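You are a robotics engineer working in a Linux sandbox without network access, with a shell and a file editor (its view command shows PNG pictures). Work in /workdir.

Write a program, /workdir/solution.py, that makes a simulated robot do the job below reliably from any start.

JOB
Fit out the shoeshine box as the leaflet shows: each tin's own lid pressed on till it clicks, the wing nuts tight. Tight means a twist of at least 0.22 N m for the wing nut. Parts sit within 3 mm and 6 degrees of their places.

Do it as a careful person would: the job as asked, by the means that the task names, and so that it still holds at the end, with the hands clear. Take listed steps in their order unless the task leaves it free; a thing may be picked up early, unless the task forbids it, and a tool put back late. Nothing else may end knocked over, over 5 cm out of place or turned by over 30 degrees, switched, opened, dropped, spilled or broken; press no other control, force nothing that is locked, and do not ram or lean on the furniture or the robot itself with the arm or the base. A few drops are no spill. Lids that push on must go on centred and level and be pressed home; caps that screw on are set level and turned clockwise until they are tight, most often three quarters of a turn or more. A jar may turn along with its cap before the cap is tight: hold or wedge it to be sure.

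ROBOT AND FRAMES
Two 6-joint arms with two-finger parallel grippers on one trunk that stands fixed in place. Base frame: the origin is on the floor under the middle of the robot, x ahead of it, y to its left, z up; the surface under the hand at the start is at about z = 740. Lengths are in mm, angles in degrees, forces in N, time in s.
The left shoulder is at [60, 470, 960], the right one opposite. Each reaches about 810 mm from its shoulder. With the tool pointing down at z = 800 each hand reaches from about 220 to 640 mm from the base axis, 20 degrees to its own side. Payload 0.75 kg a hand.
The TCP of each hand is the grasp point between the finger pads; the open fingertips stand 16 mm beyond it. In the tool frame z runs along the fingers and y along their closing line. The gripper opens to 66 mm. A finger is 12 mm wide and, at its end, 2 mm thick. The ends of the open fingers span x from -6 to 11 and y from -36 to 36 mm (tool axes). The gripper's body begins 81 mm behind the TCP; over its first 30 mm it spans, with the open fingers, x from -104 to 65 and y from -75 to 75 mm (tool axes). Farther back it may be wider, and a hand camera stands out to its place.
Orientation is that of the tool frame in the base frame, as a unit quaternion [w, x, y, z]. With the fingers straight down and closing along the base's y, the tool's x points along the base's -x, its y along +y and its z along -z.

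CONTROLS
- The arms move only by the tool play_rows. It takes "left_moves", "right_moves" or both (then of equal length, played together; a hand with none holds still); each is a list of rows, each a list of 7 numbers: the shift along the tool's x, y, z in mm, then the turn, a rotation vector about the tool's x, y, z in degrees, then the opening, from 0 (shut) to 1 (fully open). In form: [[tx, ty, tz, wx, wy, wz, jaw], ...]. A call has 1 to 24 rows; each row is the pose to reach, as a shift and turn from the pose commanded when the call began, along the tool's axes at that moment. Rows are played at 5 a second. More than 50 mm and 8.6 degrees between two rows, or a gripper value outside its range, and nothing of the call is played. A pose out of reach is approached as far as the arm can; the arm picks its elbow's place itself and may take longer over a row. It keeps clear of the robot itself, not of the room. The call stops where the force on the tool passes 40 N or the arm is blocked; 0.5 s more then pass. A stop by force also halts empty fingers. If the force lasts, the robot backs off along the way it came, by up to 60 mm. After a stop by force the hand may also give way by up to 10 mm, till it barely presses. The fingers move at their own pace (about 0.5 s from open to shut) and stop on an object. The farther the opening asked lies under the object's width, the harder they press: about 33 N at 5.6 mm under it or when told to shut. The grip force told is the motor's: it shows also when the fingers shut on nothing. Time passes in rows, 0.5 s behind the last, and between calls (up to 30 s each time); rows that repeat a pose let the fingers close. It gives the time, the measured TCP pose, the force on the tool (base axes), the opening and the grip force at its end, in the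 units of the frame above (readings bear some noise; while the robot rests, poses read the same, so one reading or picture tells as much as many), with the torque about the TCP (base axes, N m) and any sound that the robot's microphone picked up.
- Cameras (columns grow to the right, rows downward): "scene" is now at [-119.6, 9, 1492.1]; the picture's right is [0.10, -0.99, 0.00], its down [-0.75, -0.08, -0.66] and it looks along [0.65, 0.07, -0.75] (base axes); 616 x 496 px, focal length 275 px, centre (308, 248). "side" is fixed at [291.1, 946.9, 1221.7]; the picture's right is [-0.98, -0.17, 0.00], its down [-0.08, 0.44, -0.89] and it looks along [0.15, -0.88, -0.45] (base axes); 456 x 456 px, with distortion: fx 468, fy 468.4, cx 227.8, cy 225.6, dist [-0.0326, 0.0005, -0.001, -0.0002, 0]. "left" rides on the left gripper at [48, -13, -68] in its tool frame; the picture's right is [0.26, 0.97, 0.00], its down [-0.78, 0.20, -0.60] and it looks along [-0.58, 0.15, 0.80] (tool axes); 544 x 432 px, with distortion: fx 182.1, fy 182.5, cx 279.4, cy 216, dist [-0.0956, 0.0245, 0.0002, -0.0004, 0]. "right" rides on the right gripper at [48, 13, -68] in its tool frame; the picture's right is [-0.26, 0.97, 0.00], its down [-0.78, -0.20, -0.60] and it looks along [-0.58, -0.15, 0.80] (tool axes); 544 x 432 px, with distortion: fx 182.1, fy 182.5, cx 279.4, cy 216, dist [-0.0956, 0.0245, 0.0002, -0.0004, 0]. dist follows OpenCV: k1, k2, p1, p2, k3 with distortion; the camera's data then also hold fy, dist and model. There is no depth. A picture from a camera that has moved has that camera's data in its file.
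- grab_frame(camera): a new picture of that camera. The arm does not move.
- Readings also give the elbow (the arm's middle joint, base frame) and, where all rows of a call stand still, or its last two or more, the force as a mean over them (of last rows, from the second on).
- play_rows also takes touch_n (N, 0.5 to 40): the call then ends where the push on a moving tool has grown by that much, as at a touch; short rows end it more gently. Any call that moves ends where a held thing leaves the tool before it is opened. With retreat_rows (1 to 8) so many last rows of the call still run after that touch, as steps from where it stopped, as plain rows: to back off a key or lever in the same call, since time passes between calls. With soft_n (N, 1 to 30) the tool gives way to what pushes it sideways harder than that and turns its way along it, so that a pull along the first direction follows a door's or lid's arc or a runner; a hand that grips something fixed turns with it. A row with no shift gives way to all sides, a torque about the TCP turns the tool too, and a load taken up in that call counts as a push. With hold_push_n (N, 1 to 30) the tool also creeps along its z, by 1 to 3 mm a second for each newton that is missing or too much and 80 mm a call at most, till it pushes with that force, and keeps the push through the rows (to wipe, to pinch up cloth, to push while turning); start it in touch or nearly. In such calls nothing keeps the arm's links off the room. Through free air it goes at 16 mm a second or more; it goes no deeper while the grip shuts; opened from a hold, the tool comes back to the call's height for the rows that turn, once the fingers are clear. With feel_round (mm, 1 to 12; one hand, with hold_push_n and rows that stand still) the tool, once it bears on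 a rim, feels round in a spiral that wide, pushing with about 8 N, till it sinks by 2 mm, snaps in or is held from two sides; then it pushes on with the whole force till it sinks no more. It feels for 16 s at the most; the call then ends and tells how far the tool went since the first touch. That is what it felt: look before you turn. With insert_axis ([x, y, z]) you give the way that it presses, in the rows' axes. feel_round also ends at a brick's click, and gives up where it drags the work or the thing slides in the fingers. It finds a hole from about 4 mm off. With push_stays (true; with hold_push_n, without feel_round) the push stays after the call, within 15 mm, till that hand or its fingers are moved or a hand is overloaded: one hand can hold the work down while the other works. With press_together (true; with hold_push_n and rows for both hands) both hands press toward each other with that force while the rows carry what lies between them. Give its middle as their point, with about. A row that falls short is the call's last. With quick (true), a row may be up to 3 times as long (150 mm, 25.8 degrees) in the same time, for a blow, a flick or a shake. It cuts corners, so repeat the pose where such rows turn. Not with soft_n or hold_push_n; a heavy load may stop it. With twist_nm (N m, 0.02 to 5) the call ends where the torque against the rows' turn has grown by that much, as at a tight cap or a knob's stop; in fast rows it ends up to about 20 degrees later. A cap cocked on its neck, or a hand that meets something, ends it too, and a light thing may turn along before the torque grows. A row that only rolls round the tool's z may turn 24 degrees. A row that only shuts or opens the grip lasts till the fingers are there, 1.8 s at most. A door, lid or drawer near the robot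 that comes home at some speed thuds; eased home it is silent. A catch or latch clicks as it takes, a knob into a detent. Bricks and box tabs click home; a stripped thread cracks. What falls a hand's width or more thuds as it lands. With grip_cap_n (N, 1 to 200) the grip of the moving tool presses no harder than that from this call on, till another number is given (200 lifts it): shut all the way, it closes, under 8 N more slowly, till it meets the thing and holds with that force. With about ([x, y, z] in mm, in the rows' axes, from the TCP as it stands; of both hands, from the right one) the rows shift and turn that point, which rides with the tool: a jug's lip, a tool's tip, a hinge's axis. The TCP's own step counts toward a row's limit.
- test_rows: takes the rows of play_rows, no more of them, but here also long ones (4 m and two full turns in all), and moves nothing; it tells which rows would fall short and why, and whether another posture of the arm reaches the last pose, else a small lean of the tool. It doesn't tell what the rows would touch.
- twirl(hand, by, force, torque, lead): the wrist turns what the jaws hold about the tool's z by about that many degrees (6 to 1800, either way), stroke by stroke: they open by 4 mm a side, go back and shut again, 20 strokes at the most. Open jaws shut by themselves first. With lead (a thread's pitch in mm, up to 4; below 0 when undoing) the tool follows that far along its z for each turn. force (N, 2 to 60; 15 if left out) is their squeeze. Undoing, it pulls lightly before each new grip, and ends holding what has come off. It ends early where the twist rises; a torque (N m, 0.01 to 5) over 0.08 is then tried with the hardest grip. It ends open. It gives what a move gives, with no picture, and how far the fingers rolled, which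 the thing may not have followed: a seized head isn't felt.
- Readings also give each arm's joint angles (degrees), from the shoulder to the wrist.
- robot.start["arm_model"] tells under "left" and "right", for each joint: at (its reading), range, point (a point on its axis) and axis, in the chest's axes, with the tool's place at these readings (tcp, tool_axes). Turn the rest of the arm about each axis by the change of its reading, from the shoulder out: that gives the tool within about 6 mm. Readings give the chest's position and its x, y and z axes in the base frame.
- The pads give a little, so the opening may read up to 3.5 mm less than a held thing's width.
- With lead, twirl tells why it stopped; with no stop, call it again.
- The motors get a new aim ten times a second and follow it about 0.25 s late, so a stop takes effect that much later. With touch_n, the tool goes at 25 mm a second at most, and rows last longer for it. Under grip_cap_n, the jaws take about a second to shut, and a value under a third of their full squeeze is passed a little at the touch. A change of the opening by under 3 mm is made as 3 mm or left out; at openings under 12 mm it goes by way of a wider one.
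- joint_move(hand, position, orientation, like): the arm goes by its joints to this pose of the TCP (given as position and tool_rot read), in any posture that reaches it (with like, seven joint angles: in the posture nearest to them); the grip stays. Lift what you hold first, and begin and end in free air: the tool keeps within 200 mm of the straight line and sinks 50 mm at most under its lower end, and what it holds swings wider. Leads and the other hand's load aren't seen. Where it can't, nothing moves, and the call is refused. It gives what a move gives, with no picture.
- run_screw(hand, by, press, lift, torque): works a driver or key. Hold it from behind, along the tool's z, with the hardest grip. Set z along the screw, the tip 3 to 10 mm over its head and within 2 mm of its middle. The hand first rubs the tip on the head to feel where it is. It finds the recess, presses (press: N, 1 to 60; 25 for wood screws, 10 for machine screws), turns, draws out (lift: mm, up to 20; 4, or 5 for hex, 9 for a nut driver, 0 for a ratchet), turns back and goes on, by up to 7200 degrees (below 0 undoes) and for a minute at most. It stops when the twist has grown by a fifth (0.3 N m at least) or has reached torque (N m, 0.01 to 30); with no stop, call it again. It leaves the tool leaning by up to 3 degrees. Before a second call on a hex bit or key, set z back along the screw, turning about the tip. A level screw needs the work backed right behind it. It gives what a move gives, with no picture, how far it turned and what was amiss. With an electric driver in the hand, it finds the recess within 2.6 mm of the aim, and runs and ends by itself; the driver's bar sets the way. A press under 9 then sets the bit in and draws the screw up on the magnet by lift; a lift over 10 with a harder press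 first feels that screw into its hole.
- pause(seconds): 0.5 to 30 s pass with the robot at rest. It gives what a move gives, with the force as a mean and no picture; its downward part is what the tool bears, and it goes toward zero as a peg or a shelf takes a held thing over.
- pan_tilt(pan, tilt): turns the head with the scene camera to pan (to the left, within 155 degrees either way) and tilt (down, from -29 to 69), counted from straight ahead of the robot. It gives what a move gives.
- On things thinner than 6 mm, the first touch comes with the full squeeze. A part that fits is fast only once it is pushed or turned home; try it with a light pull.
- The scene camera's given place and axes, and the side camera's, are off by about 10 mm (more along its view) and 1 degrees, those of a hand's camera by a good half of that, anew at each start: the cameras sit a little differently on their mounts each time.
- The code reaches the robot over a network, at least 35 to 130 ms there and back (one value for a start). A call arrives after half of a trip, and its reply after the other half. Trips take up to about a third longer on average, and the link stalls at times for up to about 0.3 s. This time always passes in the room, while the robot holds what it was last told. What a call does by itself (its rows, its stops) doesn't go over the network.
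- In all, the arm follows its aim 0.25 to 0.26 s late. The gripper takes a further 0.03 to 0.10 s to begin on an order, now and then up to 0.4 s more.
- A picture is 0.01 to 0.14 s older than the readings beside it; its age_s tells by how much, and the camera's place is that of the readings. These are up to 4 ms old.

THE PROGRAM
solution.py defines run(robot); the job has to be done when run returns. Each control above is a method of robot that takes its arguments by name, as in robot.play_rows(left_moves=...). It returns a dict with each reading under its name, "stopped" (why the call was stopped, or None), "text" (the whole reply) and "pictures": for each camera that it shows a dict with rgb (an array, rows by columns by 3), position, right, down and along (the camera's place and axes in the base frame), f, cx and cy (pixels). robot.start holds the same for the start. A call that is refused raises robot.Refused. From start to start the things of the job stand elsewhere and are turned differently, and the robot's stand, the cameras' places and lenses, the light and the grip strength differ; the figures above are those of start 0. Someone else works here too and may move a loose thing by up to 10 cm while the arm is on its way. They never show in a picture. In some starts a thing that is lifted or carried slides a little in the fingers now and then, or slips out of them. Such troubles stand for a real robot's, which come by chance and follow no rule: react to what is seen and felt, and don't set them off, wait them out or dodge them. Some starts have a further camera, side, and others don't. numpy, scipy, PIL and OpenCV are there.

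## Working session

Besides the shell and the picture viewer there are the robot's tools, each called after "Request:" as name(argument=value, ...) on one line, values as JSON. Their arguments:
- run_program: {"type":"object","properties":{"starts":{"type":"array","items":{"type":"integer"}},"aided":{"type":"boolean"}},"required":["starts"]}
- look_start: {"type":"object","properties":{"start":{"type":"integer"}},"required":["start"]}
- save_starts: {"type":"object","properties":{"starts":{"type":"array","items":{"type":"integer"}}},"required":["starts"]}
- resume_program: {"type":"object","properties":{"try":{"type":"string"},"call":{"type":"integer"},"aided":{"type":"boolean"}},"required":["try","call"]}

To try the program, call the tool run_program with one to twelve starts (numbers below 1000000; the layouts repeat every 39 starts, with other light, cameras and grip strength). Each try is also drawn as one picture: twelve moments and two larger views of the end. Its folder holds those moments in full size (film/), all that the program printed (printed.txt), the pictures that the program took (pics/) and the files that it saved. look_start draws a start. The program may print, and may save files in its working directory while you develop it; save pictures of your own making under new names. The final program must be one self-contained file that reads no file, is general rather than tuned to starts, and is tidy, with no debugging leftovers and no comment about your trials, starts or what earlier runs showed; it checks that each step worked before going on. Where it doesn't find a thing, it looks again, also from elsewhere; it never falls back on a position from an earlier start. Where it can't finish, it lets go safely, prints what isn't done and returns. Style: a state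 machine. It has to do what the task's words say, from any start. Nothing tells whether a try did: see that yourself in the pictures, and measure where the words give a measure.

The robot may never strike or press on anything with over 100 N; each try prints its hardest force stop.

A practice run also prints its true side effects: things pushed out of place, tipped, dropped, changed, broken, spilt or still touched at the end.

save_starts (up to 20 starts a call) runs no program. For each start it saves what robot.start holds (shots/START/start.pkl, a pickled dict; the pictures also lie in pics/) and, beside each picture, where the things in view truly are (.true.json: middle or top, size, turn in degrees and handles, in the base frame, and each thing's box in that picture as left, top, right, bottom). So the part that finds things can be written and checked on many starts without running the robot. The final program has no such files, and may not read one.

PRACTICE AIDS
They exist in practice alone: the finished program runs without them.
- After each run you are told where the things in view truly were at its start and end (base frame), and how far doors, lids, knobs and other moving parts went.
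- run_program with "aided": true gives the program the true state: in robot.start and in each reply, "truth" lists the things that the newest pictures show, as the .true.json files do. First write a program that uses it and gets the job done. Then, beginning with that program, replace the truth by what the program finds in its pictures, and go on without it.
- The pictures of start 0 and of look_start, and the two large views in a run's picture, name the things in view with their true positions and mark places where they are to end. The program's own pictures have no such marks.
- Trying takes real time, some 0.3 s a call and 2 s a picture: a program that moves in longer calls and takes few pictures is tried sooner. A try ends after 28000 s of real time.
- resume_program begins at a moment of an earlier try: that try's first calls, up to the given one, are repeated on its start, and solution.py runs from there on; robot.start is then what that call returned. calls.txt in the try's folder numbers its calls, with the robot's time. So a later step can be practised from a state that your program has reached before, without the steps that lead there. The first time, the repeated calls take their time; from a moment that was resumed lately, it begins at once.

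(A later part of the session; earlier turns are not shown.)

Request:
run_program(starts=[270,271,272,273,274,275,276,277,278,279,280,281], aided=true)

```text
start 270: the program ran to its end; ended at 1937 s after 1119 calls; force stops 0; side effects: none; picture: runs/068_start270/film.png
truly, at the start (base frame, mm): shoeshine box middle [470.0, -5.0, 815.0], turned -80.0 degrees; long divider middle [451.0, -223.0, 764.0], turned -2.0 degrees; short divider middle [449.0, -265.0, 764.0], turned -2.0 degrees; short divider middle [448.0, -307.0, 764.0], turned -2.0 degrees; small black polish tin middle [379.0, 315.0, 751.0], turned -66.0 degrees; small brown polish tin middle [507.0, 215.0, 751.0], turned 48.0 degrees; small neutral polish tin middle [522.0, 357.0, 751.0], turned -41.0 degrees; blue-capped bottle middle [602.0, 310.0, 784.0], turned -179.0 degrees; red-capped bottle middle [621.0, 56.0, 784.0], turned -19.0 degrees; round dauber middle [527.0, -479.0, 782.0], turned 22.0 degrees; round dauber middle [719.0, -403.0, 782.0], turned 73.0 degrees; footrest bar middle [285.0, -14.0, 748.0], turned -92.0 degrees; rubber-topped foot pad middle [395.0, -400.0, 760.0], turned 0.0 degrees; black tin lid middle [520.0, 446.0, 745.0], turned -95.0 degrees; brown tin lid middle [331.0, 215.0, 745.0], turned -179.0 degrees; neutral tin lid middle [269.0, 361.0, 745.0], turned -102.0 degrees
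truly, at the end (base frame, mm): shoeshine box middle [448.0, 0.0, 815.0], turned -94.0 degrees; long divider middle [448.0, 0.0, 770.0], turned -94.0 degrees; short divider middle [452.0, 47.0, 770.0], turned 176.0 degrees; short divider middle [445.0, -47.0, 770.0], turned -4.0 degrees; small black polish tin middle [416.0, 99.0, 756.0], turned -129.0 degrees; small brown polish tin middle [408.0, 2.0, 756.0], turned -11.0 degrees; small neutral polish tin middle [403.0, -92.0, 756.0], turned -118.0 degrees; blue-capped bottle middle [493.0, 92.0, 789.0], turned 173.0 degrees; red-capped bottle middle [481.0, -98.0, 789.0], turned -42.0 degrees; round dauber middle [485.0, -24.0, 787.0], turned 32.0 degrees; round dauber middle [488.0, 18.0, 787.0], turned 99.0 degrees; footrest bar middle [448.0, -1.0, 870.0], turned -94.0 degrees; rubber-topped foot pad middle [448.0, 0.0, 878.0], turned -94.0 degrees; black tin lid middle [416.0, 99.0, 764.0], turned 94.0 degrees; brown tin lid middle [408.0, 2.0, 764.0], turned -94.0 degrees; neutral tin lid middle [403.0, -92.0, 764.0], turned -33.0 degrees
[189] DROPPED black tin
[313] DROPPED black lid
[580] DROPPED blue-capped bottle
[788] DROPPED wing nut
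[1119] the box is fitted out
[1119] calls 1120 real 2345 cpu 316

start 271: the program ran to its end; ended at 1719 s after 1069 calls; force stops 0; side effects: none; picture: runs/068_start271/film.png
truly, at the start (base frame, mm): shoeshine box middle [538.0, 30.0, 815.0], turned -176.0 degrees; long divider middle [570.0, -173.0, 764.0], turned -11.0 degrees; short divider middle [562.0, -214.0, 764.0], turned -11.0 degrees; short divider middle [554.0, -256.0, 764.0], turned -11.0 degrees; small black polish tin middle [585.0, 226.0, 751.0], turned 142.0 degrees; small brown polish tin middle [522.0, 493.0, 751.0], turned 116.0 degrees; small neutral polish tin middle [461.0, 362.0, 751.0], turned 169.0 degrees; blue-capped bottle middle [503.0, 287.0, 784.0], turned 49.0 degrees; red-capped bottle middle [410.0, 184.0, 784.0], turned -12.0 degrees; round dauber middle [283.0, -420.0, 782.0], turned 112.0 degrees; round dauber middle [756.0, -282.0, 782.0], turned 38.0 degrees; footrest bar middle [323.0, 71.0, 748.0], turned -89.0 degrees; rubber-topped foot pad middle [514.0, -473.0, 753.0], turned 45.0 degrees; black tin lid middle [292.0, 493.0, 745.0], turned -38.0 degrees; brown tin lid middle [304.0, 384.0, 745.0], turned 96.0 degrees; neutral tin lid middle [481.0, 194.0, 745.0], turned 96.0 degrees
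truly, at the end (base frame, mm): shoeshine box middle [428.0, 60.0, 815.0], turned -74.0 degrees; long divider middle [428.0, 60.0, 770.0], turned 106.0 degrees; short divider middle [416.0, 105.0, 770.0], turned 16.0 degrees; short divider middle [440.0, 14.0, 770.0], turned 15.0 degrees; small black polish tin middle [365.0, 141.0, 756.0], turned -92.0 degrees; small brown polish tin middle [390.0, 51.0, 756.0], turned 97.0 degrees; small neutral polish tin middle [415.0, -42.0, 756.0], turned 52.0 degrees; blue-capped bottle middle [439.0, 162.0, 789.0], turned -81.0 degrees; red-capped bottle middle [491.0, -21.0, 789.0], turned -107.0 degrees; round dauber middle [471.0, 51.0, 787.0], turned 93.0 degrees; round dauber middle [460.0, 90.0, 787.0], turned 99.0 degrees; footrest bar middle [428.0, 59.0, 870.0], turned -74.0 degrees; rubber-topped foot pad middle [428.0, 59.0, 878.0], turned 105.0 degrees; black tin lid middle [365.0, 141.0, 764.0], turned 76.0 degrees; brown tin lid middle [390.0, 51.0, 764.0], turned 136.0 degrees; neutral tin lid middle [415.0, -42.0, 764.0], turned 37.0 degrees
[74] PICK: the left hand bears on something
[182] DROPPED short divider
[410] DROPPED black lid
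[557] DROPPED blue-capped bottle
[701] DROPPED footrest bar
[1069] the box is fitted out
[1069] calls 1070 real 2089 cpu 213

start 272: the program ran to its end; ended at 2201 s after 1315 calls; force stops 0; side effects: none; picture: runs/068_start272/film.png
truly, at the start (base frame, mm): shoeshine box middle [524.0, 9.0, 815.0], turned 12.0 degrees; long divider middle [458.0, -274.0, 764.0], turned 0.0 degrees; short divider middle [459.0, -316.0, 764.0], turned 0.0 degrees; short divider middle [459.0, -358.0, 764.0], turned 0.0 degrees; small black polish tin middle [491.0, 180.0, 751.0], turned 26.0 degrees; small brown polish tin middle [443.0, 350.0, 751.0], turned -50.0 degrees; small neutral polish tin middle [298.0, 487.0, 751.0], turned -62.0 degrees; blue-capped bottle middle [389.0, 213.0, 784.0], turned 178.0 degrees; red-capped bottle middle [634.0, 262.0, 784.0], turned 8.0 degrees; round dauber middle [718.0, -405.0, 782.0], turned 172.0 degrees; round dauber middle [604.0, -562.0, 782.0], turned 15.0 degrees; footrest bar middle [297.0, -73.0, 748.0], turned -94.0 degrees; rubber-topped foot pad middle [453.0, -184.0, 753.0], turned -171.0 degrees; black tin lid middle [301.0, 376.0, 745.0], turned -115.0 degrees; brown tin lid middle [266.0, 164.0, 745.0], turned -28.0 degrees; neutral tin lid middle [307.0, 285.0, 745.0], turned -94.0 degrees
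truly, at the end (base frame, mm): shoeshine box middle [456.0, 37.0, 815.0], turned -87.0 degrees; long divider middle [455.0, 37.0, 770.0], turned 93.0 degrees; short divider middle [453.0, 84.0, 770.0], turned -177.0 degrees; short divider middle [458.0, -10.0, 770.0], turned -177.0 degrees; small black polish tin middle [411.0, 129.0, 756.0], turned -48.0 degrees; small brown polish tin middle [418.0, 34.0, 756.0], turned -107.0 degrees; small neutral polish tin middle [423.0, -61.0, 756.0], turned -21.0 degrees; blue-capped bottle middle [489.0, 135.0, 789.0], turned 91.0 degrees; red-capped bottle middle [500.0, -57.0, 789.0], turned -62.0 degrees; round dauber middle [485.0, 53.0, 787.0], turned 50.0 degrees; round dauber middle [490.0, 11.0, 787.0], turned 29.0 degrees; footrest bar middle [456.0, 36.0, 870.0], turned -87.0 degrees; rubber-topped foot pad middle [456.0, 37.0, 878.0], turned 93.0 degrees; black tin lid middle [411.0, 129.0, 764.0], turned 44.0 degrees; brown tin lid middle [418.0, 34.0, 764.0], turned -155.0 degrees; neutral tin lid middle [423.0, -61.0, 764.0], turned -4.0 degrees
[157] DROPPED short divider
[287] DROPPED black tin
[558] DROPPED dauber
[647] VERIFY: the dauber is not in its place
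[1211] DROPPED foot pad
[1252] INSERT: a move was cut short: stopped in row 1 (right hand): the held thing left the tool; the commanded pose is now the measured one
[1279] TRACE: the foot pad is not to be seen
[1315] the box is fitted out
[1315] calls 1316 real 2709 cpu 419

start 273: the program ran to its end; ended at 1689 s after 826 calls; force stops 0; side effects: none; picture: runs/068_start273/film.png
truly, at the start (base frame, mm): shoeshine box middle [513.0, -46.0, 815.0], turned -88.0 degrees; long divider middle [471.0, -277.0, 764.0], turned 15.0 degrees; short divider middle [482.0, -317.0, 764.0], turned 15.0 degrees; short divider middle [493.0, -358.0, 764.0], turned 15.0 degrees; small black polish tin middle [452.0, 471.0, 751.0], turned -126.0 degrees; small brown polish tin middle [297.0, 474.0, 751.0], turned 114.0 degrees; small neutral polish tin middle [361.0, 353.0, 751.0], turned -101.0 degrees; blue-capped bottle middle [574.0, 324.0, 784.0], turned -12.0 degrees; red-capped bottle middle [484.0, 281.0, 784.0], turned 180.0 degrees; round dauber middle [517.0, -557.0, 782.0], turned 79.0 degrees; round dauber middle [588.0, -537.0, 782.0], turned -123.0 degrees; footrest bar middle [301.0, -47.0, 748.0], turned 93.0 degrees; rubber-topped foot pad middle [395.0, -450.0, 760.0], turned 0.0 degrees; black tin lid middle [508.0, 177.0, 745.0], turned 87.0 degrees; brown tin lid middle [707.0, 186.0, 745.0], turned 31.0 degrees; neutral tin lid middle [410.0, 194.0, 745.0], turned -174.0 degrees
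truly, at the end (base frame, mm): shoeshine box middle [483.0, -21.0, 815.0], turned -84.0 degrees; long divider middle [483.0, -21.0, 770.0], turned 96.0 degrees; short divider middle [479.0, 25.0, 770.0], turned -174.0 degrees; short divider middle [489.0, -68.0, 770.0], turned -174.0 degrees; small black polish tin middle [433.0, 69.0, 756.0], turned -32.0 degrees; small brown polish tin middle [444.0, -25.0, 756.0], turned -11.0 degrees; small neutral polish tin middle [455.0, -119.0, 756.0], turned 149.0 degrees; blue-capped bottle middle [513.0, 77.0, 789.0], turned -139.0 degrees; red-capped bottle middle [484.0, 281.0, 784.0], turned 180.0 degrees; round dauber middle [517.0, -557.0, 782.0], turned 79.0 degrees; round dauber middle [613.0, -82.0, 749.0], turned 56.0 degrees; footrest bar middle [301.0, -47.0, 748.0], turned 93.0 degrees; rubber-topped foot pad middle [395.0, -450.0, 760.0], turned 0.0 degrees; black tin lid middle [433.0, 69.0, 764.0], turned 130.0 degrees; brown tin lid middle [444.0, -25.0, 764.0], turned 51.0 degrees; neutral tin lid middle [455.0, -119.0, 764.0], turned 81.0 degrees
[62] PICK: a move was cut short: stopped in row 6 (right hand): the held thing left the tool; the commanded pose is now the measured one
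[262] DROPPED black tin
[351] SET_DOWN: a move was cut short: stopped in row 5 (left hand): the held thing left the tool; the commanded pose is now the measured one
[503] VERIFY: the box is not where it was
[618] DROPPED blue-capped bottle
[686] DROPPED dauber
[704] PICK: a move was cut short: stopped in row 6 (right hand): the held thing left the tool; the commanded pose is now the measured one
[718] PICK: the right hand has no proper hold
[779] VERIFY: the dauber is not in its place
[793] SLIDE: no fingertip gets beside the dauber
[812] SLIDE: the right arm can't reach there
[825] SLIDE: no fingertip gets beside the dauber
[826] not done: dauber, dauber, red bottle, bar, nut, nut, pad
[826] calls 827 real 2274 cpu 478

start 274: the program ran to its end; ended at 1932 s after 1102 calls; force stops 0; side effects: none; picture: runs/068_start274/film.png
truly, at the start (base frame, mm): shoeshine box middle [559.0, -81.0, 815.0], turned -178.0 degrees; long divider middle [454.0, -217.0, 764.0], turned 3.0 degrees; short divider middle [456.0, -259.0, 764.0], turned 3.0 degrees; short divider middle [458.0, -301.0, 764.0], turned 3.0 degrees; small black polish tin middle [597.0, 92.0, 751.0], turned -104.0 degrees; small brown polish tin middle [405.0, 411.0, 751.0], turned -179.0 degrees; small neutral polish tin middle [501.0, 174.0, 751.0], turned 43.0 degrees; blue-capped bottle middle [441.0, 526.0, 784.0], turned -80.0 degrees; red-capped bottle middle [478.0, 368.0, 784.0], turned 157.0 degrees; round dauber middle [592.0, -309.0, 782.0], turned 174.0 degrees; round dauber middle [452.0, -521.0, 782.0], turned 61.0 degrees; footrest bar middle [355.0, 0.0, 748.0], turned -90.0 degrees; rubber-topped foot pad middle [458.0, -391.0, 760.0], turned -3.0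 degrees; black tin lid middle [322.0, 458.0, 745.0], turned 163.0 degrees; brown tin lid middle [395.0, 283.0, 745.0], turned -101.0 degrees; neutral tin lid middle [562.0, 361.0, 745.0], turned -138.0 degrees
truly, at the end (base frame, mm): shoeshine box middle [436.0, 28.0, 815.0], turned -82.0 degrees; long divider middle [436.0, 28.0, 770.0], turned 98.0 degrees; short divider middle [429.0, 75.0, 770.0], turned -172.0 degrees; short divider middle [442.0, -18.0, 770.0], turned -172.0 degrees; small black polish tin middle [385.0, 119.0, 756.0], turned -110.0 degrees; small brown polish tin middle [396.0, 23.0, 756.0], turned 154.0 degrees; small neutral polish tin middle [410.0, -72.0, 756.0], turned 1.0 degrees; blue-capped bottle middle [460.0, 128.0, 789.0], turned -162.0 degrees; red-capped bottle middle [487.0, -62.0, 789.0], turned 79.0 degrees; round dauber middle [472.0, 55.0, 787.0], turned -158.0 degrees; round dauber middle [477.0, 13.0, 787.0], turned 59.0 degrees; footrest bar middle [436.0, 27.0, 870.0], turned -82.0 degrees; rubber-topped foot pad middle [436.0, 28.0, 878.0], turned -82.0 degrees; black tin lid middle [385.0, 119.0, 764.0], turned 104.0 degrees; brown tin lid middle [396.0, 23.0, 764.0], turned -59.0 degrees; neutral tin lid middle [410.0, -72.0, 764.0], turned -39.0 degrees
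[251] DROPPED black tin
[366] DROPPED black lid
[570] DROPPED dauber
[1040] DROPPED foot pad
[1102] the box is fitted out
[1102] calls 1103 real 2390 cpu 336

start 275: the program ran to its end; ended at 1879 s after 1048 calls; force stops 0; side effects: none; picture: runs/068_start275/film.png
truly, at the start (base frame, mm): shoeshine box middle [565.0, -16.0, 815.0], turned 22.0 degrees; long divider middle [541.0, -222.0, 764.0], turned -15.0 degrees; short divider middle [530.0, -263.0, 764.0], turned -15.0 degrees; short divider middle [519.0, -304.0, 764.0], turned -15.0 degrees; small black polish tin middle [531.0, 248.0, 751.0], turned 82.0 degrees; small brown polish tin middle [562.0, 480.0, 751.0], turned 74.0 degrees; small neutral polish tin middle [427.0, 203.0, 751.0], turned 61.0 degrees; blue-capped bottle middle [650.0, 263.0, 784.0], turned 4.0 degrees; red-capped bottle middle [561.0, 177.0, 784.0], turned 162.0 degrees; round dauber middle [314.0, -341.0, 782.0], turned -179.0 degrees; round dauber middle [574.0, -516.0, 782.0], turned -54.0 degrees; footrest bar middle [326.0, 41.0, 748.0], turned -86.0 degrees; rubber-topped foot pad middle [462.0, -400.0, 760.0], turned 0.0 degrees; black tin lid middle [651.0, 367.0, 745.0], turned -112.0 degrees; brown tin lid middle [376.0, 363.0, 745.0], turned -66.0 degrees; neutral tin lid middle [443.0, 478.0, 745.0], turned -14.0 degrees
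truly, at the end (base frame, mm): shoeshine box middle [423.0, 40.0, 815.0], turned -80.0 degrees; long divider middle [423.0, 40.0, 770.0], turned 100.0 degrees; short divider middle [415.0, 86.0, 770.0], turned 10.0 degrees; short divider middle [431.0, -6.0, 770.0], turned -170.0 degrees; small black polish tin middle [368.0, 127.0, 756.0], turned 46.0 degrees; small brown polish tin middle [383.0, 34.0, 756.0], turned 48.0 degrees; small neutral polish tin middle [400.0, -61.0, 756.0], turned 176.0 degrees; blue-capped bottle middle [445.0, 140.0, 789.0], turned -53.0 degrees; red-capped bottle middle [477.0, -47.0, 789.0], turned 106.0 degrees; round dauber middle [458.0, 67.0, 787.0], turned -79.0 degrees; round dauber middle [465.0, 26.0, 787.0], turned -25.0 degrees; footrest bar middle [423.0, 40.0, 870.0], turned -80.0 degrees; rubber-topped foot pad middle [462.0, -400.0, 760.0], turned 0.0 degrees; black tin lid middle [368.0, 127.0, 764.0], turned -56.0 degrees; brown tin lid middle [383.0, 34.0, 764.0], turned -77.0 degrees; neutral tin lid middle [400.0, -61.0, 764.0], turned 55.0 degrees
[115] DROPPED long divider
[304] DROPPED black tin
[567] DROPPED blue-capped bottle
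[728] DROPPED footrest bar
[812] SET_DOWN: a move was cut short: stopped in row 6 (right hand): the held thing left the tool; the commanded pose is now the measured one
[1048] not done: nut, nut, pad
[1048] calls 1049 real 2441 cpu 466

start 276: the program ran to its end; ended at 2085 s after 1225 calls; force stops 0; side effects: none; picture: runs/068_start276/film.png
truly, at the start (base frame, mm): shoeshine box middle [477.0, 56.0, 815.0], turned -97.0 degrees; long divider middle [471.0, -162.0, 764.0], turned 1.0 degrees; short divider middle [472.0, -204.0, 764.0], turned 1.0 degrees; short divider middle [472.0, -246.0, 764.0], turned 1.0 degrees; small black polish tin middle [412.0, 482.0, 751.0], turned -41.0 degrees; small brown polish tin middle [495.0, 534.0, 751.0], turned -3.0 degrees; small neutral polish tin middle [405.0, 305.0, 751.0], turned -76.0 degrees; blue-capped bottle middle [501.0, 375.0, 784.0], turned -117.0 degrees; red-capped bottle middle [643.0, 111.0, 784.0], turned -2.0 degrees; round dauber middle [619.0, -82.0, 782.0], turned 12.0 degrees; round dauber middle [618.0, -215.0, 782.0], turned 109.0 degrees; footrest bar middle [288.0, 101.0, 748.0], turned -82.0 degrees; rubber-topped foot pad middle [371.0, -400.0, 758.0], turned 124.0 degrees; black tin lid middle [312.0, 597.0, 745.0], turned 175.0 degrees; brown tin lid middle [560.0, 275.0, 745.0], turned -154.0 degrees; neutral tin lid middle [311.0, 410.0, 745.0], turned -83.0 degrees
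truly, at the end (base frame, mm): shoeshine box middle [448.0, 74.0, 815.0], turned -90.0 degrees; long divider middle [448.0, 74.0, 770.0], turned -90.0 degrees; short divider middle [449.0, 120.0, 770.0], turned -180.0 degrees; short divider middle [449.0, 27.0, 770.0], turned -180.0 degrees; small black polish tin middle [408.0, 168.0, 756.0], turned -163.0 degrees; small brown polish tin middle [410.0, 73.0, 756.0], turned -147.0 degrees; small neutral polish tin middle [411.0, -22.0, 756.0], turned 75.0 degrees; blue-capped bottle middle [486.0, 169.0, 789.0], turned 154.0 degrees; red-capped bottle middle [488.0, -20.0, 789.0], turned -49.0 degrees; round dauber middle [487.0, 95.0, 787.0], turned 48.0 degrees; round dauber middle [487.0, 53.0, 787.0], turned 139.0 degrees; footrest bar middle [449.0, 74.0, 870.0], turned 90.0 degrees; rubber-topped foot pad middle [449.0, 74.0, 878.0], turned 91.0 degrees; black tin lid middle [408.0, 168.0, 764.0], turned 92.0 degrees; brown tin lid middle [410.0, 73.0, 764.0], turned 62.0 degrees; neutral tin lid middle [411.0, -22.0, 764.0], turned 151.0 degrees
[69] DROPPED long divider
[158] DROPPED short divider
[194] APPROACH: the short divider is not where it was
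[340] DROPPED black tin
[748] no drop pose
[775] PICK: a move was cut short: stopped in row 6 (right hand): the held thing left the tool; the commanded pose is now the measured one
[1225] the box is fitted out
[1225] calls 1226 real 2558 cpu 352

start 277: the program ran to its end; ended at 2130 s after 1265 calls; force stops 0; side effects: none; picture: runs/068_start277/film.png
truly, at the start (base frame, mm): shoeshine box middle [619.0, -62.0, 815.0], turned 5.0 degrees; long divider middle [545.0, -203.0, 764.0], turned -3.0 degrees; short divider middle [544.0, -245.0, 764.0], turned -3.0 degrees; short divider middle [542.0, -286.0, 764.0], turned -3.0 degrees; small black polish tin middle [387.0, 445.0, 751.0], turned 55.0 degrees; small brown polish tin middle [559.0, 486.0, 751.0], turned -156.0 degrees; small neutral polish tin middle [488.0, 97.0, 751.0], turned 31.0 degrees; blue-capped bottle middle [610.0, 159.0, 784.0], turned -66.0 degrees; red-capped bottle middle [603.0, 225.0, 784.0], turned 153.0 degrees; round dauber middle [671.0, -247.0, 782.0], turned 99.0 degrees; round dauber middle [735.0, -232.0, 782.0], turned 92.0 degrees; footrest bar middle [405.0, 0.0, 748.0], turned -90.0 degrees; rubber-topped foot pad middle [546.0, -509.0, 756.0], turned -84.0 degrees; black tin lid middle [547.0, 393.0, 745.0], turned 20.0 degrees; brown tin lid middle [720.0, 217.0, 745.0], turned -152.0 degrees; neutral tin lid middle [486.0, 286.0, 745.0], turned 150.0 degrees
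truly, at the end (base frame, mm): shoeshine box middle [433.0, 54.0, 815.0], turned -78.0 degrees; long divider middle [433.0, 54.0, 770.0], turned 102.0 degrees; short divider middle [424.0, 100.0, 770.0], turned 12.0 degrees; short divider middle [443.0, 9.0, 770.0], turned 12.0 degrees; small black polish tin middle [376.0, 139.0, 756.0], turned -78.0 degrees; small brown polish tin middle [395.0, 45.0, 756.0], turned -174.0 degrees; small neutral polish tin middle [413.0, -46.0, 756.0], turned -148.0 degrees; blue-capped bottle middle [452.0, 156.0, 789.0], turned -92.0 degrees; red-capped bottle middle [489.0, -31.0, 789.0], turned 104.0 degrees; round dauber middle [475.0, 42.0, 787.0], turned 51.0 degrees; round dauber middle [467.0, 82.0, 787.0], turned 148.0 degrees; footrest bar middle [432.0, 54.0, 870.0], turned 102.0 degrees; rubber-topped foot pad middle [432.0, 55.0, 878.0], turned 101.0 degrees; black tin lid middle [376.0, 139.0, 764.0], turned 54.0 degrees; brown tin lid middle [395.0, 45.0, 764.0], turned -125.0 degrees; neutral tin lid middle [413.0, -46.0, 764.0], turned -140.0 degrees
[138] DROPPED long divider
[412] DROPPED black lid
[575] DROPPED blue-capped bottle
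[628] DROPPED dauber
[1131] SCREW: the box is not where it was
[1265] the box is fitted out
[1265] calls 1266 real 2748 cpu 427

start 278: the program ran to its end; ended at 1704 s after 1131 calls; force stops 0; side effects: none; picture: runs/068_start278/film.png
truly, at the start (base frame, mm): shoeshine box middle [605.0, 85.0, 815.0], turned -89.0 degrees; long divider middle [407.0, -150.0, 764.0], turned 2.0 degrees; short divider middle [409.0, -192.0, 764.0], turned 2.0 degrees; short divider middle [410.0, -234.0, 764.0], turned 2.0 degrees; small black polish tin middle [601.0, 371.0, 751.0], turned 48.0 degrees; small brown polish tin middle [289.0, 281.0, 751.0], turned -97.0 degrees; small neutral polish tin middle [391.0, 321.0, 751.0], turned -95.0 degrees; blue-capped bottle middle [396.0, 442.0, 784.0], turned 35.0 degrees; red-capped bottle middle [476.0, 291.0, 784.0], turned -76.0 degrees; round dauber middle [429.0, 7.0, 782.0], turned 171.0 degrees; round dauber middle [645.0, -126.0, 782.0], turned -149.0 degrees; footrest bar middle [312.0, 65.0, 748.0], turned -91.0 degrees; rubber-topped foot pad middle [520.0, -443.0, 753.0], turned 153.0 degrees; black tin lid middle [319.0, 552.0, 745.0], turned -170.0 degrees; brown tin lid middle [292.0, 430.0, 745.0], turned -66.0 degrees; neutral tin lid middle [407.0, 114.0, 745.0], turned -6.0 degrees
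truly, at the end (base frame, mm): shoeshine box middle [428.0, 88.0, 815.0], turned -95.0 degrees; long divider middle [429.0, 88.0, 770.0], turned 85.0 degrees; short divider middle [433.0, 135.0, 770.0], turned 175.0 degrees; short divider middle [425.0, 40.0, 770.0], turned 175.0 degrees; small black polish tin middle [397.0, 186.0, 756.0], turned 169.0 degrees; small brown polish tin middle [390.0, 90.0, 756.0], turned 34.0 degrees; small neutral polish tin middle [381.0, -3.0, 756.0], turned 45.0 degrees; blue-capped bottle middle [474.0, 179.0, 789.0], turned -60.0 degrees; red-capped bottle middle [458.0, -10.0, 789.0], turned 14.0 degrees; round dauber middle [469.0, 105.0, 787.0], turned -96.0 degrees; round dauber middle [465.0, 63.0, 787.0], turned -129.0 degrees; footrest bar middle [429.0, 87.0, 870.0], turned -95.0 degrees; rubber-topped foot pad middle [428.0, 87.0, 878.0], turned -95.0 degrees; black tin lid middle [397.0, 186.0, 764.0], turned -55.0 degrees; brown tin lid middle [390.0, 90.0, 764.0], turned 131.0 degrees; neutral tin lid middle [381.0, -3.0, 764.0], turned 30.0 degrees
[422] DROPPED black lid
[595] DROPPED dauber
[807] no drop pose
[856] no drop pose
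[1131] the box is fitted out
[1131] calls 1132 real 1981 cpu 153

start 279: the program ran to its end; ended at 2631 s after 1331 calls; force stops 2, the hardest at 42 N; side effects: none; picture: runs/068_start279/film.png
truly, at the start (base frame, mm): shoeshine box middle [470.0, -17.0, 815.0], turned 90.0 degrees; long divider middle [468.0, -256.0, 764.0], turned -1.0 degrees; short divider middle [467.0, -298.0, 764.0], turned -1.0 degrees; short divider middle [466.0, -340.0, 764.0], turned -1.0 degrees; small black polish tin middle [314.0, 478.0, 751.0], turned 54.0 degrees; small brown polish tin middle [611.0, 187.0, 751.0], turned -53.0 degrees; small neutral polish tin middle [642.0, 354.0, 751.0], turned 74.0 degrees; blue-capped bottle middle [503.0, 261.0, 784.0], turned -129.0 degrees; red-capped bottle middle [620.0, -70.0, 784.0], turned -121.0 degrees; round dauber middle [677.0, -336.0, 782.0], turned -153.0 degrees; round dauber middle [269.0, -387.0, 782.0], turned 145.0 degrees; footrest bar middle [277.0, -80.0, 748.0], turned -89.0 degrees; rubber-topped foot pad middle [622.0, -538.0, 756.0], turned -49.0 degrees; black tin lid middle [421.0, 322.0, 745.0], turned -156.0 degrees; brown tin lid middle [270.0, 220.0, 745.0], turned -75.0 degrees; neutral tin lid middle [361.0, 200.0, 745.0], turned 63.0 degrees
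truly, at the end (base frame, mm): shoeshine box middle [452.0, -12.0, 815.0], turned 90.0 degrees; long divider middle [453.0, -12.0, 770.0], turned 90.0 degrees; short divider middle [452.0, 35.0, 770.0], turned -180.0 degrees; short divider middle [452.0, -59.0, 770.0], turned 0.0 degrees; small black polish tin middle [491.0, -107.0, 756.0], turned -156.0 degrees; small brown polish tin middle [492.0, -11.0, 756.0], turned -77.0 degrees; small neutral polish tin middle [490.0, 82.0, 756.0], turned 178.0 degrees; blue-capped bottle middle [413.0, -107.0, 789.0], turned 48.0 degrees; red-capped bottle middle [412.0, 83.0, 789.0], turned -66.0 degrees; round dauber middle [414.0, 9.0, 787.0], turned -73.0 degrees; round dauber middle [413.0, -33.0, 787.0], turned -63.0 degrees; footrest bar middle [453.0, -11.0, 870.0], turned 90.0 degrees; rubber-topped foot pad middle [713.0, -489.0, 752.0], turned -84.0 degrees; black tin lid middle [314.0, 10.0, 745.0], turned 82.0 degrees; brown tin lid middle [492.0, -11.0, 764.0], turned 27.0 degrees; neutral tin lid middle [490.0, 82.0, 764.0], turned -128.0 degrees
[212] DROPPED black tin
[309] PICK: a move was cut short: stopped in row 6 (right hand): the held thing left the tool; the commanded pose is now the measured one
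[509] DROPPED black lid
[633] no click was heard from the black lid
[731] DROPPED blue-capped bottle
[1213] DROPPED foot pad
[1239] SLIDE: no fingertip gets beside the foot pad
[1273] SLIDE: the right arm can't reach there
[1331] not done: pad
[1331] calls 1332 real 3233 cpu 728

start 280: the program ran to its end; ended at 1216 s after 736 calls; force stops 0; side effects: none; picture: runs/068_start280/film.png
truly, at the start (base frame, mm): shoeshine box middle [524.0, -21.0, 815.0], turned -11.0 degrees; long divider middle [455.0, -170.0, 764.0], turned 0.0 degrees; short divider middle [455.0, -212.0, 764.0], turned 0.0 degrees; short divider middle [455.0, -254.0, 764.0], turned 0.0 degrees; small black polish tin middle [370.0, 349.0, 751.0], turned -20.0 degrees; small brown polish tin middle [397.0, 263.0, 751.0], turned -173.0 degrees; small neutral polish tin middle [629.0, 397.0, 751.0], turned -46.0 degrees; blue-capped bottle middle [384.0, 167.0, 784.0], turned -44.0 degrees; red-capped bottle middle [314.0, 506.0, 784.0], turned -7.0 degrees; round dauber middle [319.0, -259.0, 782.0], turned -120.0 degrees; round dauber middle [654.0, -287.0, 782.0], turned 62.0 degrees; footrest bar middle [297.0, 34.0, 748.0], turned -89.0 degrees; rubber-topped foot pad middle [583.0, -376.0, 759.0], turned -86.0 degrees; black tin lid middle [528.0, 480.0, 745.0], turned 10.0 degrees; brown tin lid middle [515.0, 236.0, 745.0], turned -80.0 degrees; neutral tin lid middle [528.0, 385.0, 745.0], turned -157.0 degrees
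truly, at the end (base frame, mm): shoeshine box middle [419.0, 69.0, 815.0], turned -75.0 degrees; long divider middle [419.0, 69.0, 770.0], turned 105.0 degrees; short divider middle [407.0, 114.0, 770.0], turned 15.0 degrees; short divider middle [431.0, 23.0, 770.0], turned -165.0 degrees; small black polish tin middle [356.0, 151.0, 756.0], turned 141.0 degrees; small brown polish tin middle [382.0, 60.0, 756.0], turned 172.0 degrees; small neutral polish tin middle [405.0, -33.0, 756.0], turned -71.0 degrees; blue-capped bottle middle [433.0, 170.0, 789.0], turned -129.0 degrees; red-capped bottle middle [482.0, -14.0, 789.0], turned -127.0 degrees; round dauber middle [452.0, 99.0, 787.0], turned -156.0 degrees; round dauber middle [462.0, 58.0, 787.0], turned 71.0 degrees; footrest bar middle [420.0, 68.0, 870.0], turned -75.0 degrees; rubber-topped foot pad middle [583.0, -376.0, 759.0], turned -86.0 degrees; black tin lid middle [356.0, 151.0, 764.0], turned 10.0 degrees; brown tin lid middle [382.0, 60.0, 764.0], turned -64.0 degrees; neutral tin lid middle [405.0, -33.0, 764.0], turned 143.0 degrees
[259] DROPPED black tin
[489] DROPPED blue-capped bottle
[686] DROPPED wing nut
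[697] PLAN: there is no way to bring the wing nut
[705] PLAN: there is no way to bring the wing nut
[713] PLAN: there is no way to bring the wing nut
[719] PLAN: there is no way to bring the wing nut
[727] PLAN: there is no way to bring the wing nut
[735] PLAN: there is no way to bring the wing nut
[736] not done: nut, nut, pad
[736] calls 737 real 1449 cpu 162

start 281: the program ran to its end; ended at 1875 s after 1066 calls; force stops 0; side effects: none; picture: runs/068_start281/film.png
truly, at the start (base frame, mm): shoeshine box middle [527.0, 35.0, 815.0], turned -40.0 degrees; long divider middle [451.0, -178.0, 764.0], turned -1.0 degrees; short divider middle [451.0, -220.0, 764.0], turned -1.0 degrees; short divider middle [450.0, -262.0, 764.0], turned -1.0 degrees; small black polish tin middle [640.0, 269.0, 751.0], turned -128.0 degrees; small brown polish tin middle [512.0, 522.0, 751.0], turned -48.0 degrees; small neutral polish tin middle [417.0, 416.0, 751.0], turned -60.0 degrees; blue-capped bottle middle [506.0, 418.0, 784.0], turned 52.0 degrees; red-capped bottle middle [499.0, 323.0, 784.0], turned -141.0 degrees; round dauber middle [705.0, -273.0, 782.0], turned -142.0 degrees; round dauber middle [460.0, -464.0, 782.0], turned -109.0 degrees; footrest bar middle [286.0, 16.0, 748.0], turned -90.0 degrees; rubber-topped foot pad middle [374.0, -360.0, 760.0], turned 3.0 degrees; black tin lid middle [357.0, 547.0, 745.0], turned 74.0 degrees; brown tin lid middle [334.0, 254.0, 745.0], turned 60.0 degrees; neutral tin lid middle [286.0, 367.0, 745.0], turned -105.0 degrees
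truly, at the end (base frame, mm): shoeshine box middle [444.0, 50.0, 815.0], turned -81.0 degrees; long divider middle [445.0, 50.0, 770.0], turned 99.0 degrees; short divider middle [437.0, 96.0, 770.0], turned 9.0 degrees; short divider middle [453.0, 4.0, 770.0], turned -171.0 degrees; small black polish tin middle [391.0, 137.0, 756.0], turned -150.0 degrees; small brown polish tin middle [405.0, 43.0, 756.0], turned -3.0 degrees; small neutral polish tin middle [421.0, -51.0, 756.0], turned -157.0 degrees; blue-capped bottle middle [468.0, 150.0, 789.0], turned -28.0 degrees; red-capped bottle middle [497.0, -38.0, 789.0], turned 139.0 degrees; round dauber middle [480.0, 77.0, 787.0], turned -86.0 degrees; round dauber middle [486.0, 35.0, 787.0], turned -115.0 degrees; footrest bar middle [445.0, 50.0, 870.0], turned -81.0 degrees; rubber-topped foot pad middle [445.0, 50.0, 878.0], turned 99.0 degrees; black tin lid middle [391.0, 137.0, 764.0], turned 113.0 degrees; brown tin lid middle [405.0, 43.0, 764.0], turned 125.0 degrees; neutral tin lid middle [421.0, -51.0, 764.0], turned -23.0 degrees
[112] DROPPED short divider
[243] DROPPED black tin
[391] DROPPED black lid
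[997] DROPPED foot pad
[1066] the box is fitted out
[1066] calls 1067 real 2295 cpu 316
```

```bash
cd /workdir; ls; wc -l src/*; ls runs | tail -15; cat build.sh
```

```text
__pycache__
build.sh
dev.py
exp
pics
py
rs.sh
runs
shots
solution.py
src
src_bak10
src_bak11
src_bak12
src_bak13
src_bak14
src_bak15
src_bak16
src_bak17
src_bak9
start0
tmp
tr.sh
   165 src/a_geo.py
   314 src/b_vision.py
    93 src/c_filter.py
   255 src/d_shapes.py
   228 src/d_skins.py
   438 src/e_cell.py
   360 src/f_plan.py
   261 src/g_find.py
   265 src/h_layout.py
   539 src/i_hands.py
   381 src/j_job.py
    78 src/z_dev.py
  3377 total
066_start268
066_start269
067_start267
068_start270
068_start271
068_start272
068_start273
068_start274
068_start275
068_start276
068_start277
068_start278
068_start279
068_start280
068_start281
#!/bin/sh
# build.sh [exp file]: dev build
cd /workdir; cat src/[a-y]_*.py src/z_dev.py $1 > solution.py; python3 -m py_compile solution.py && wc -l solution.py
```

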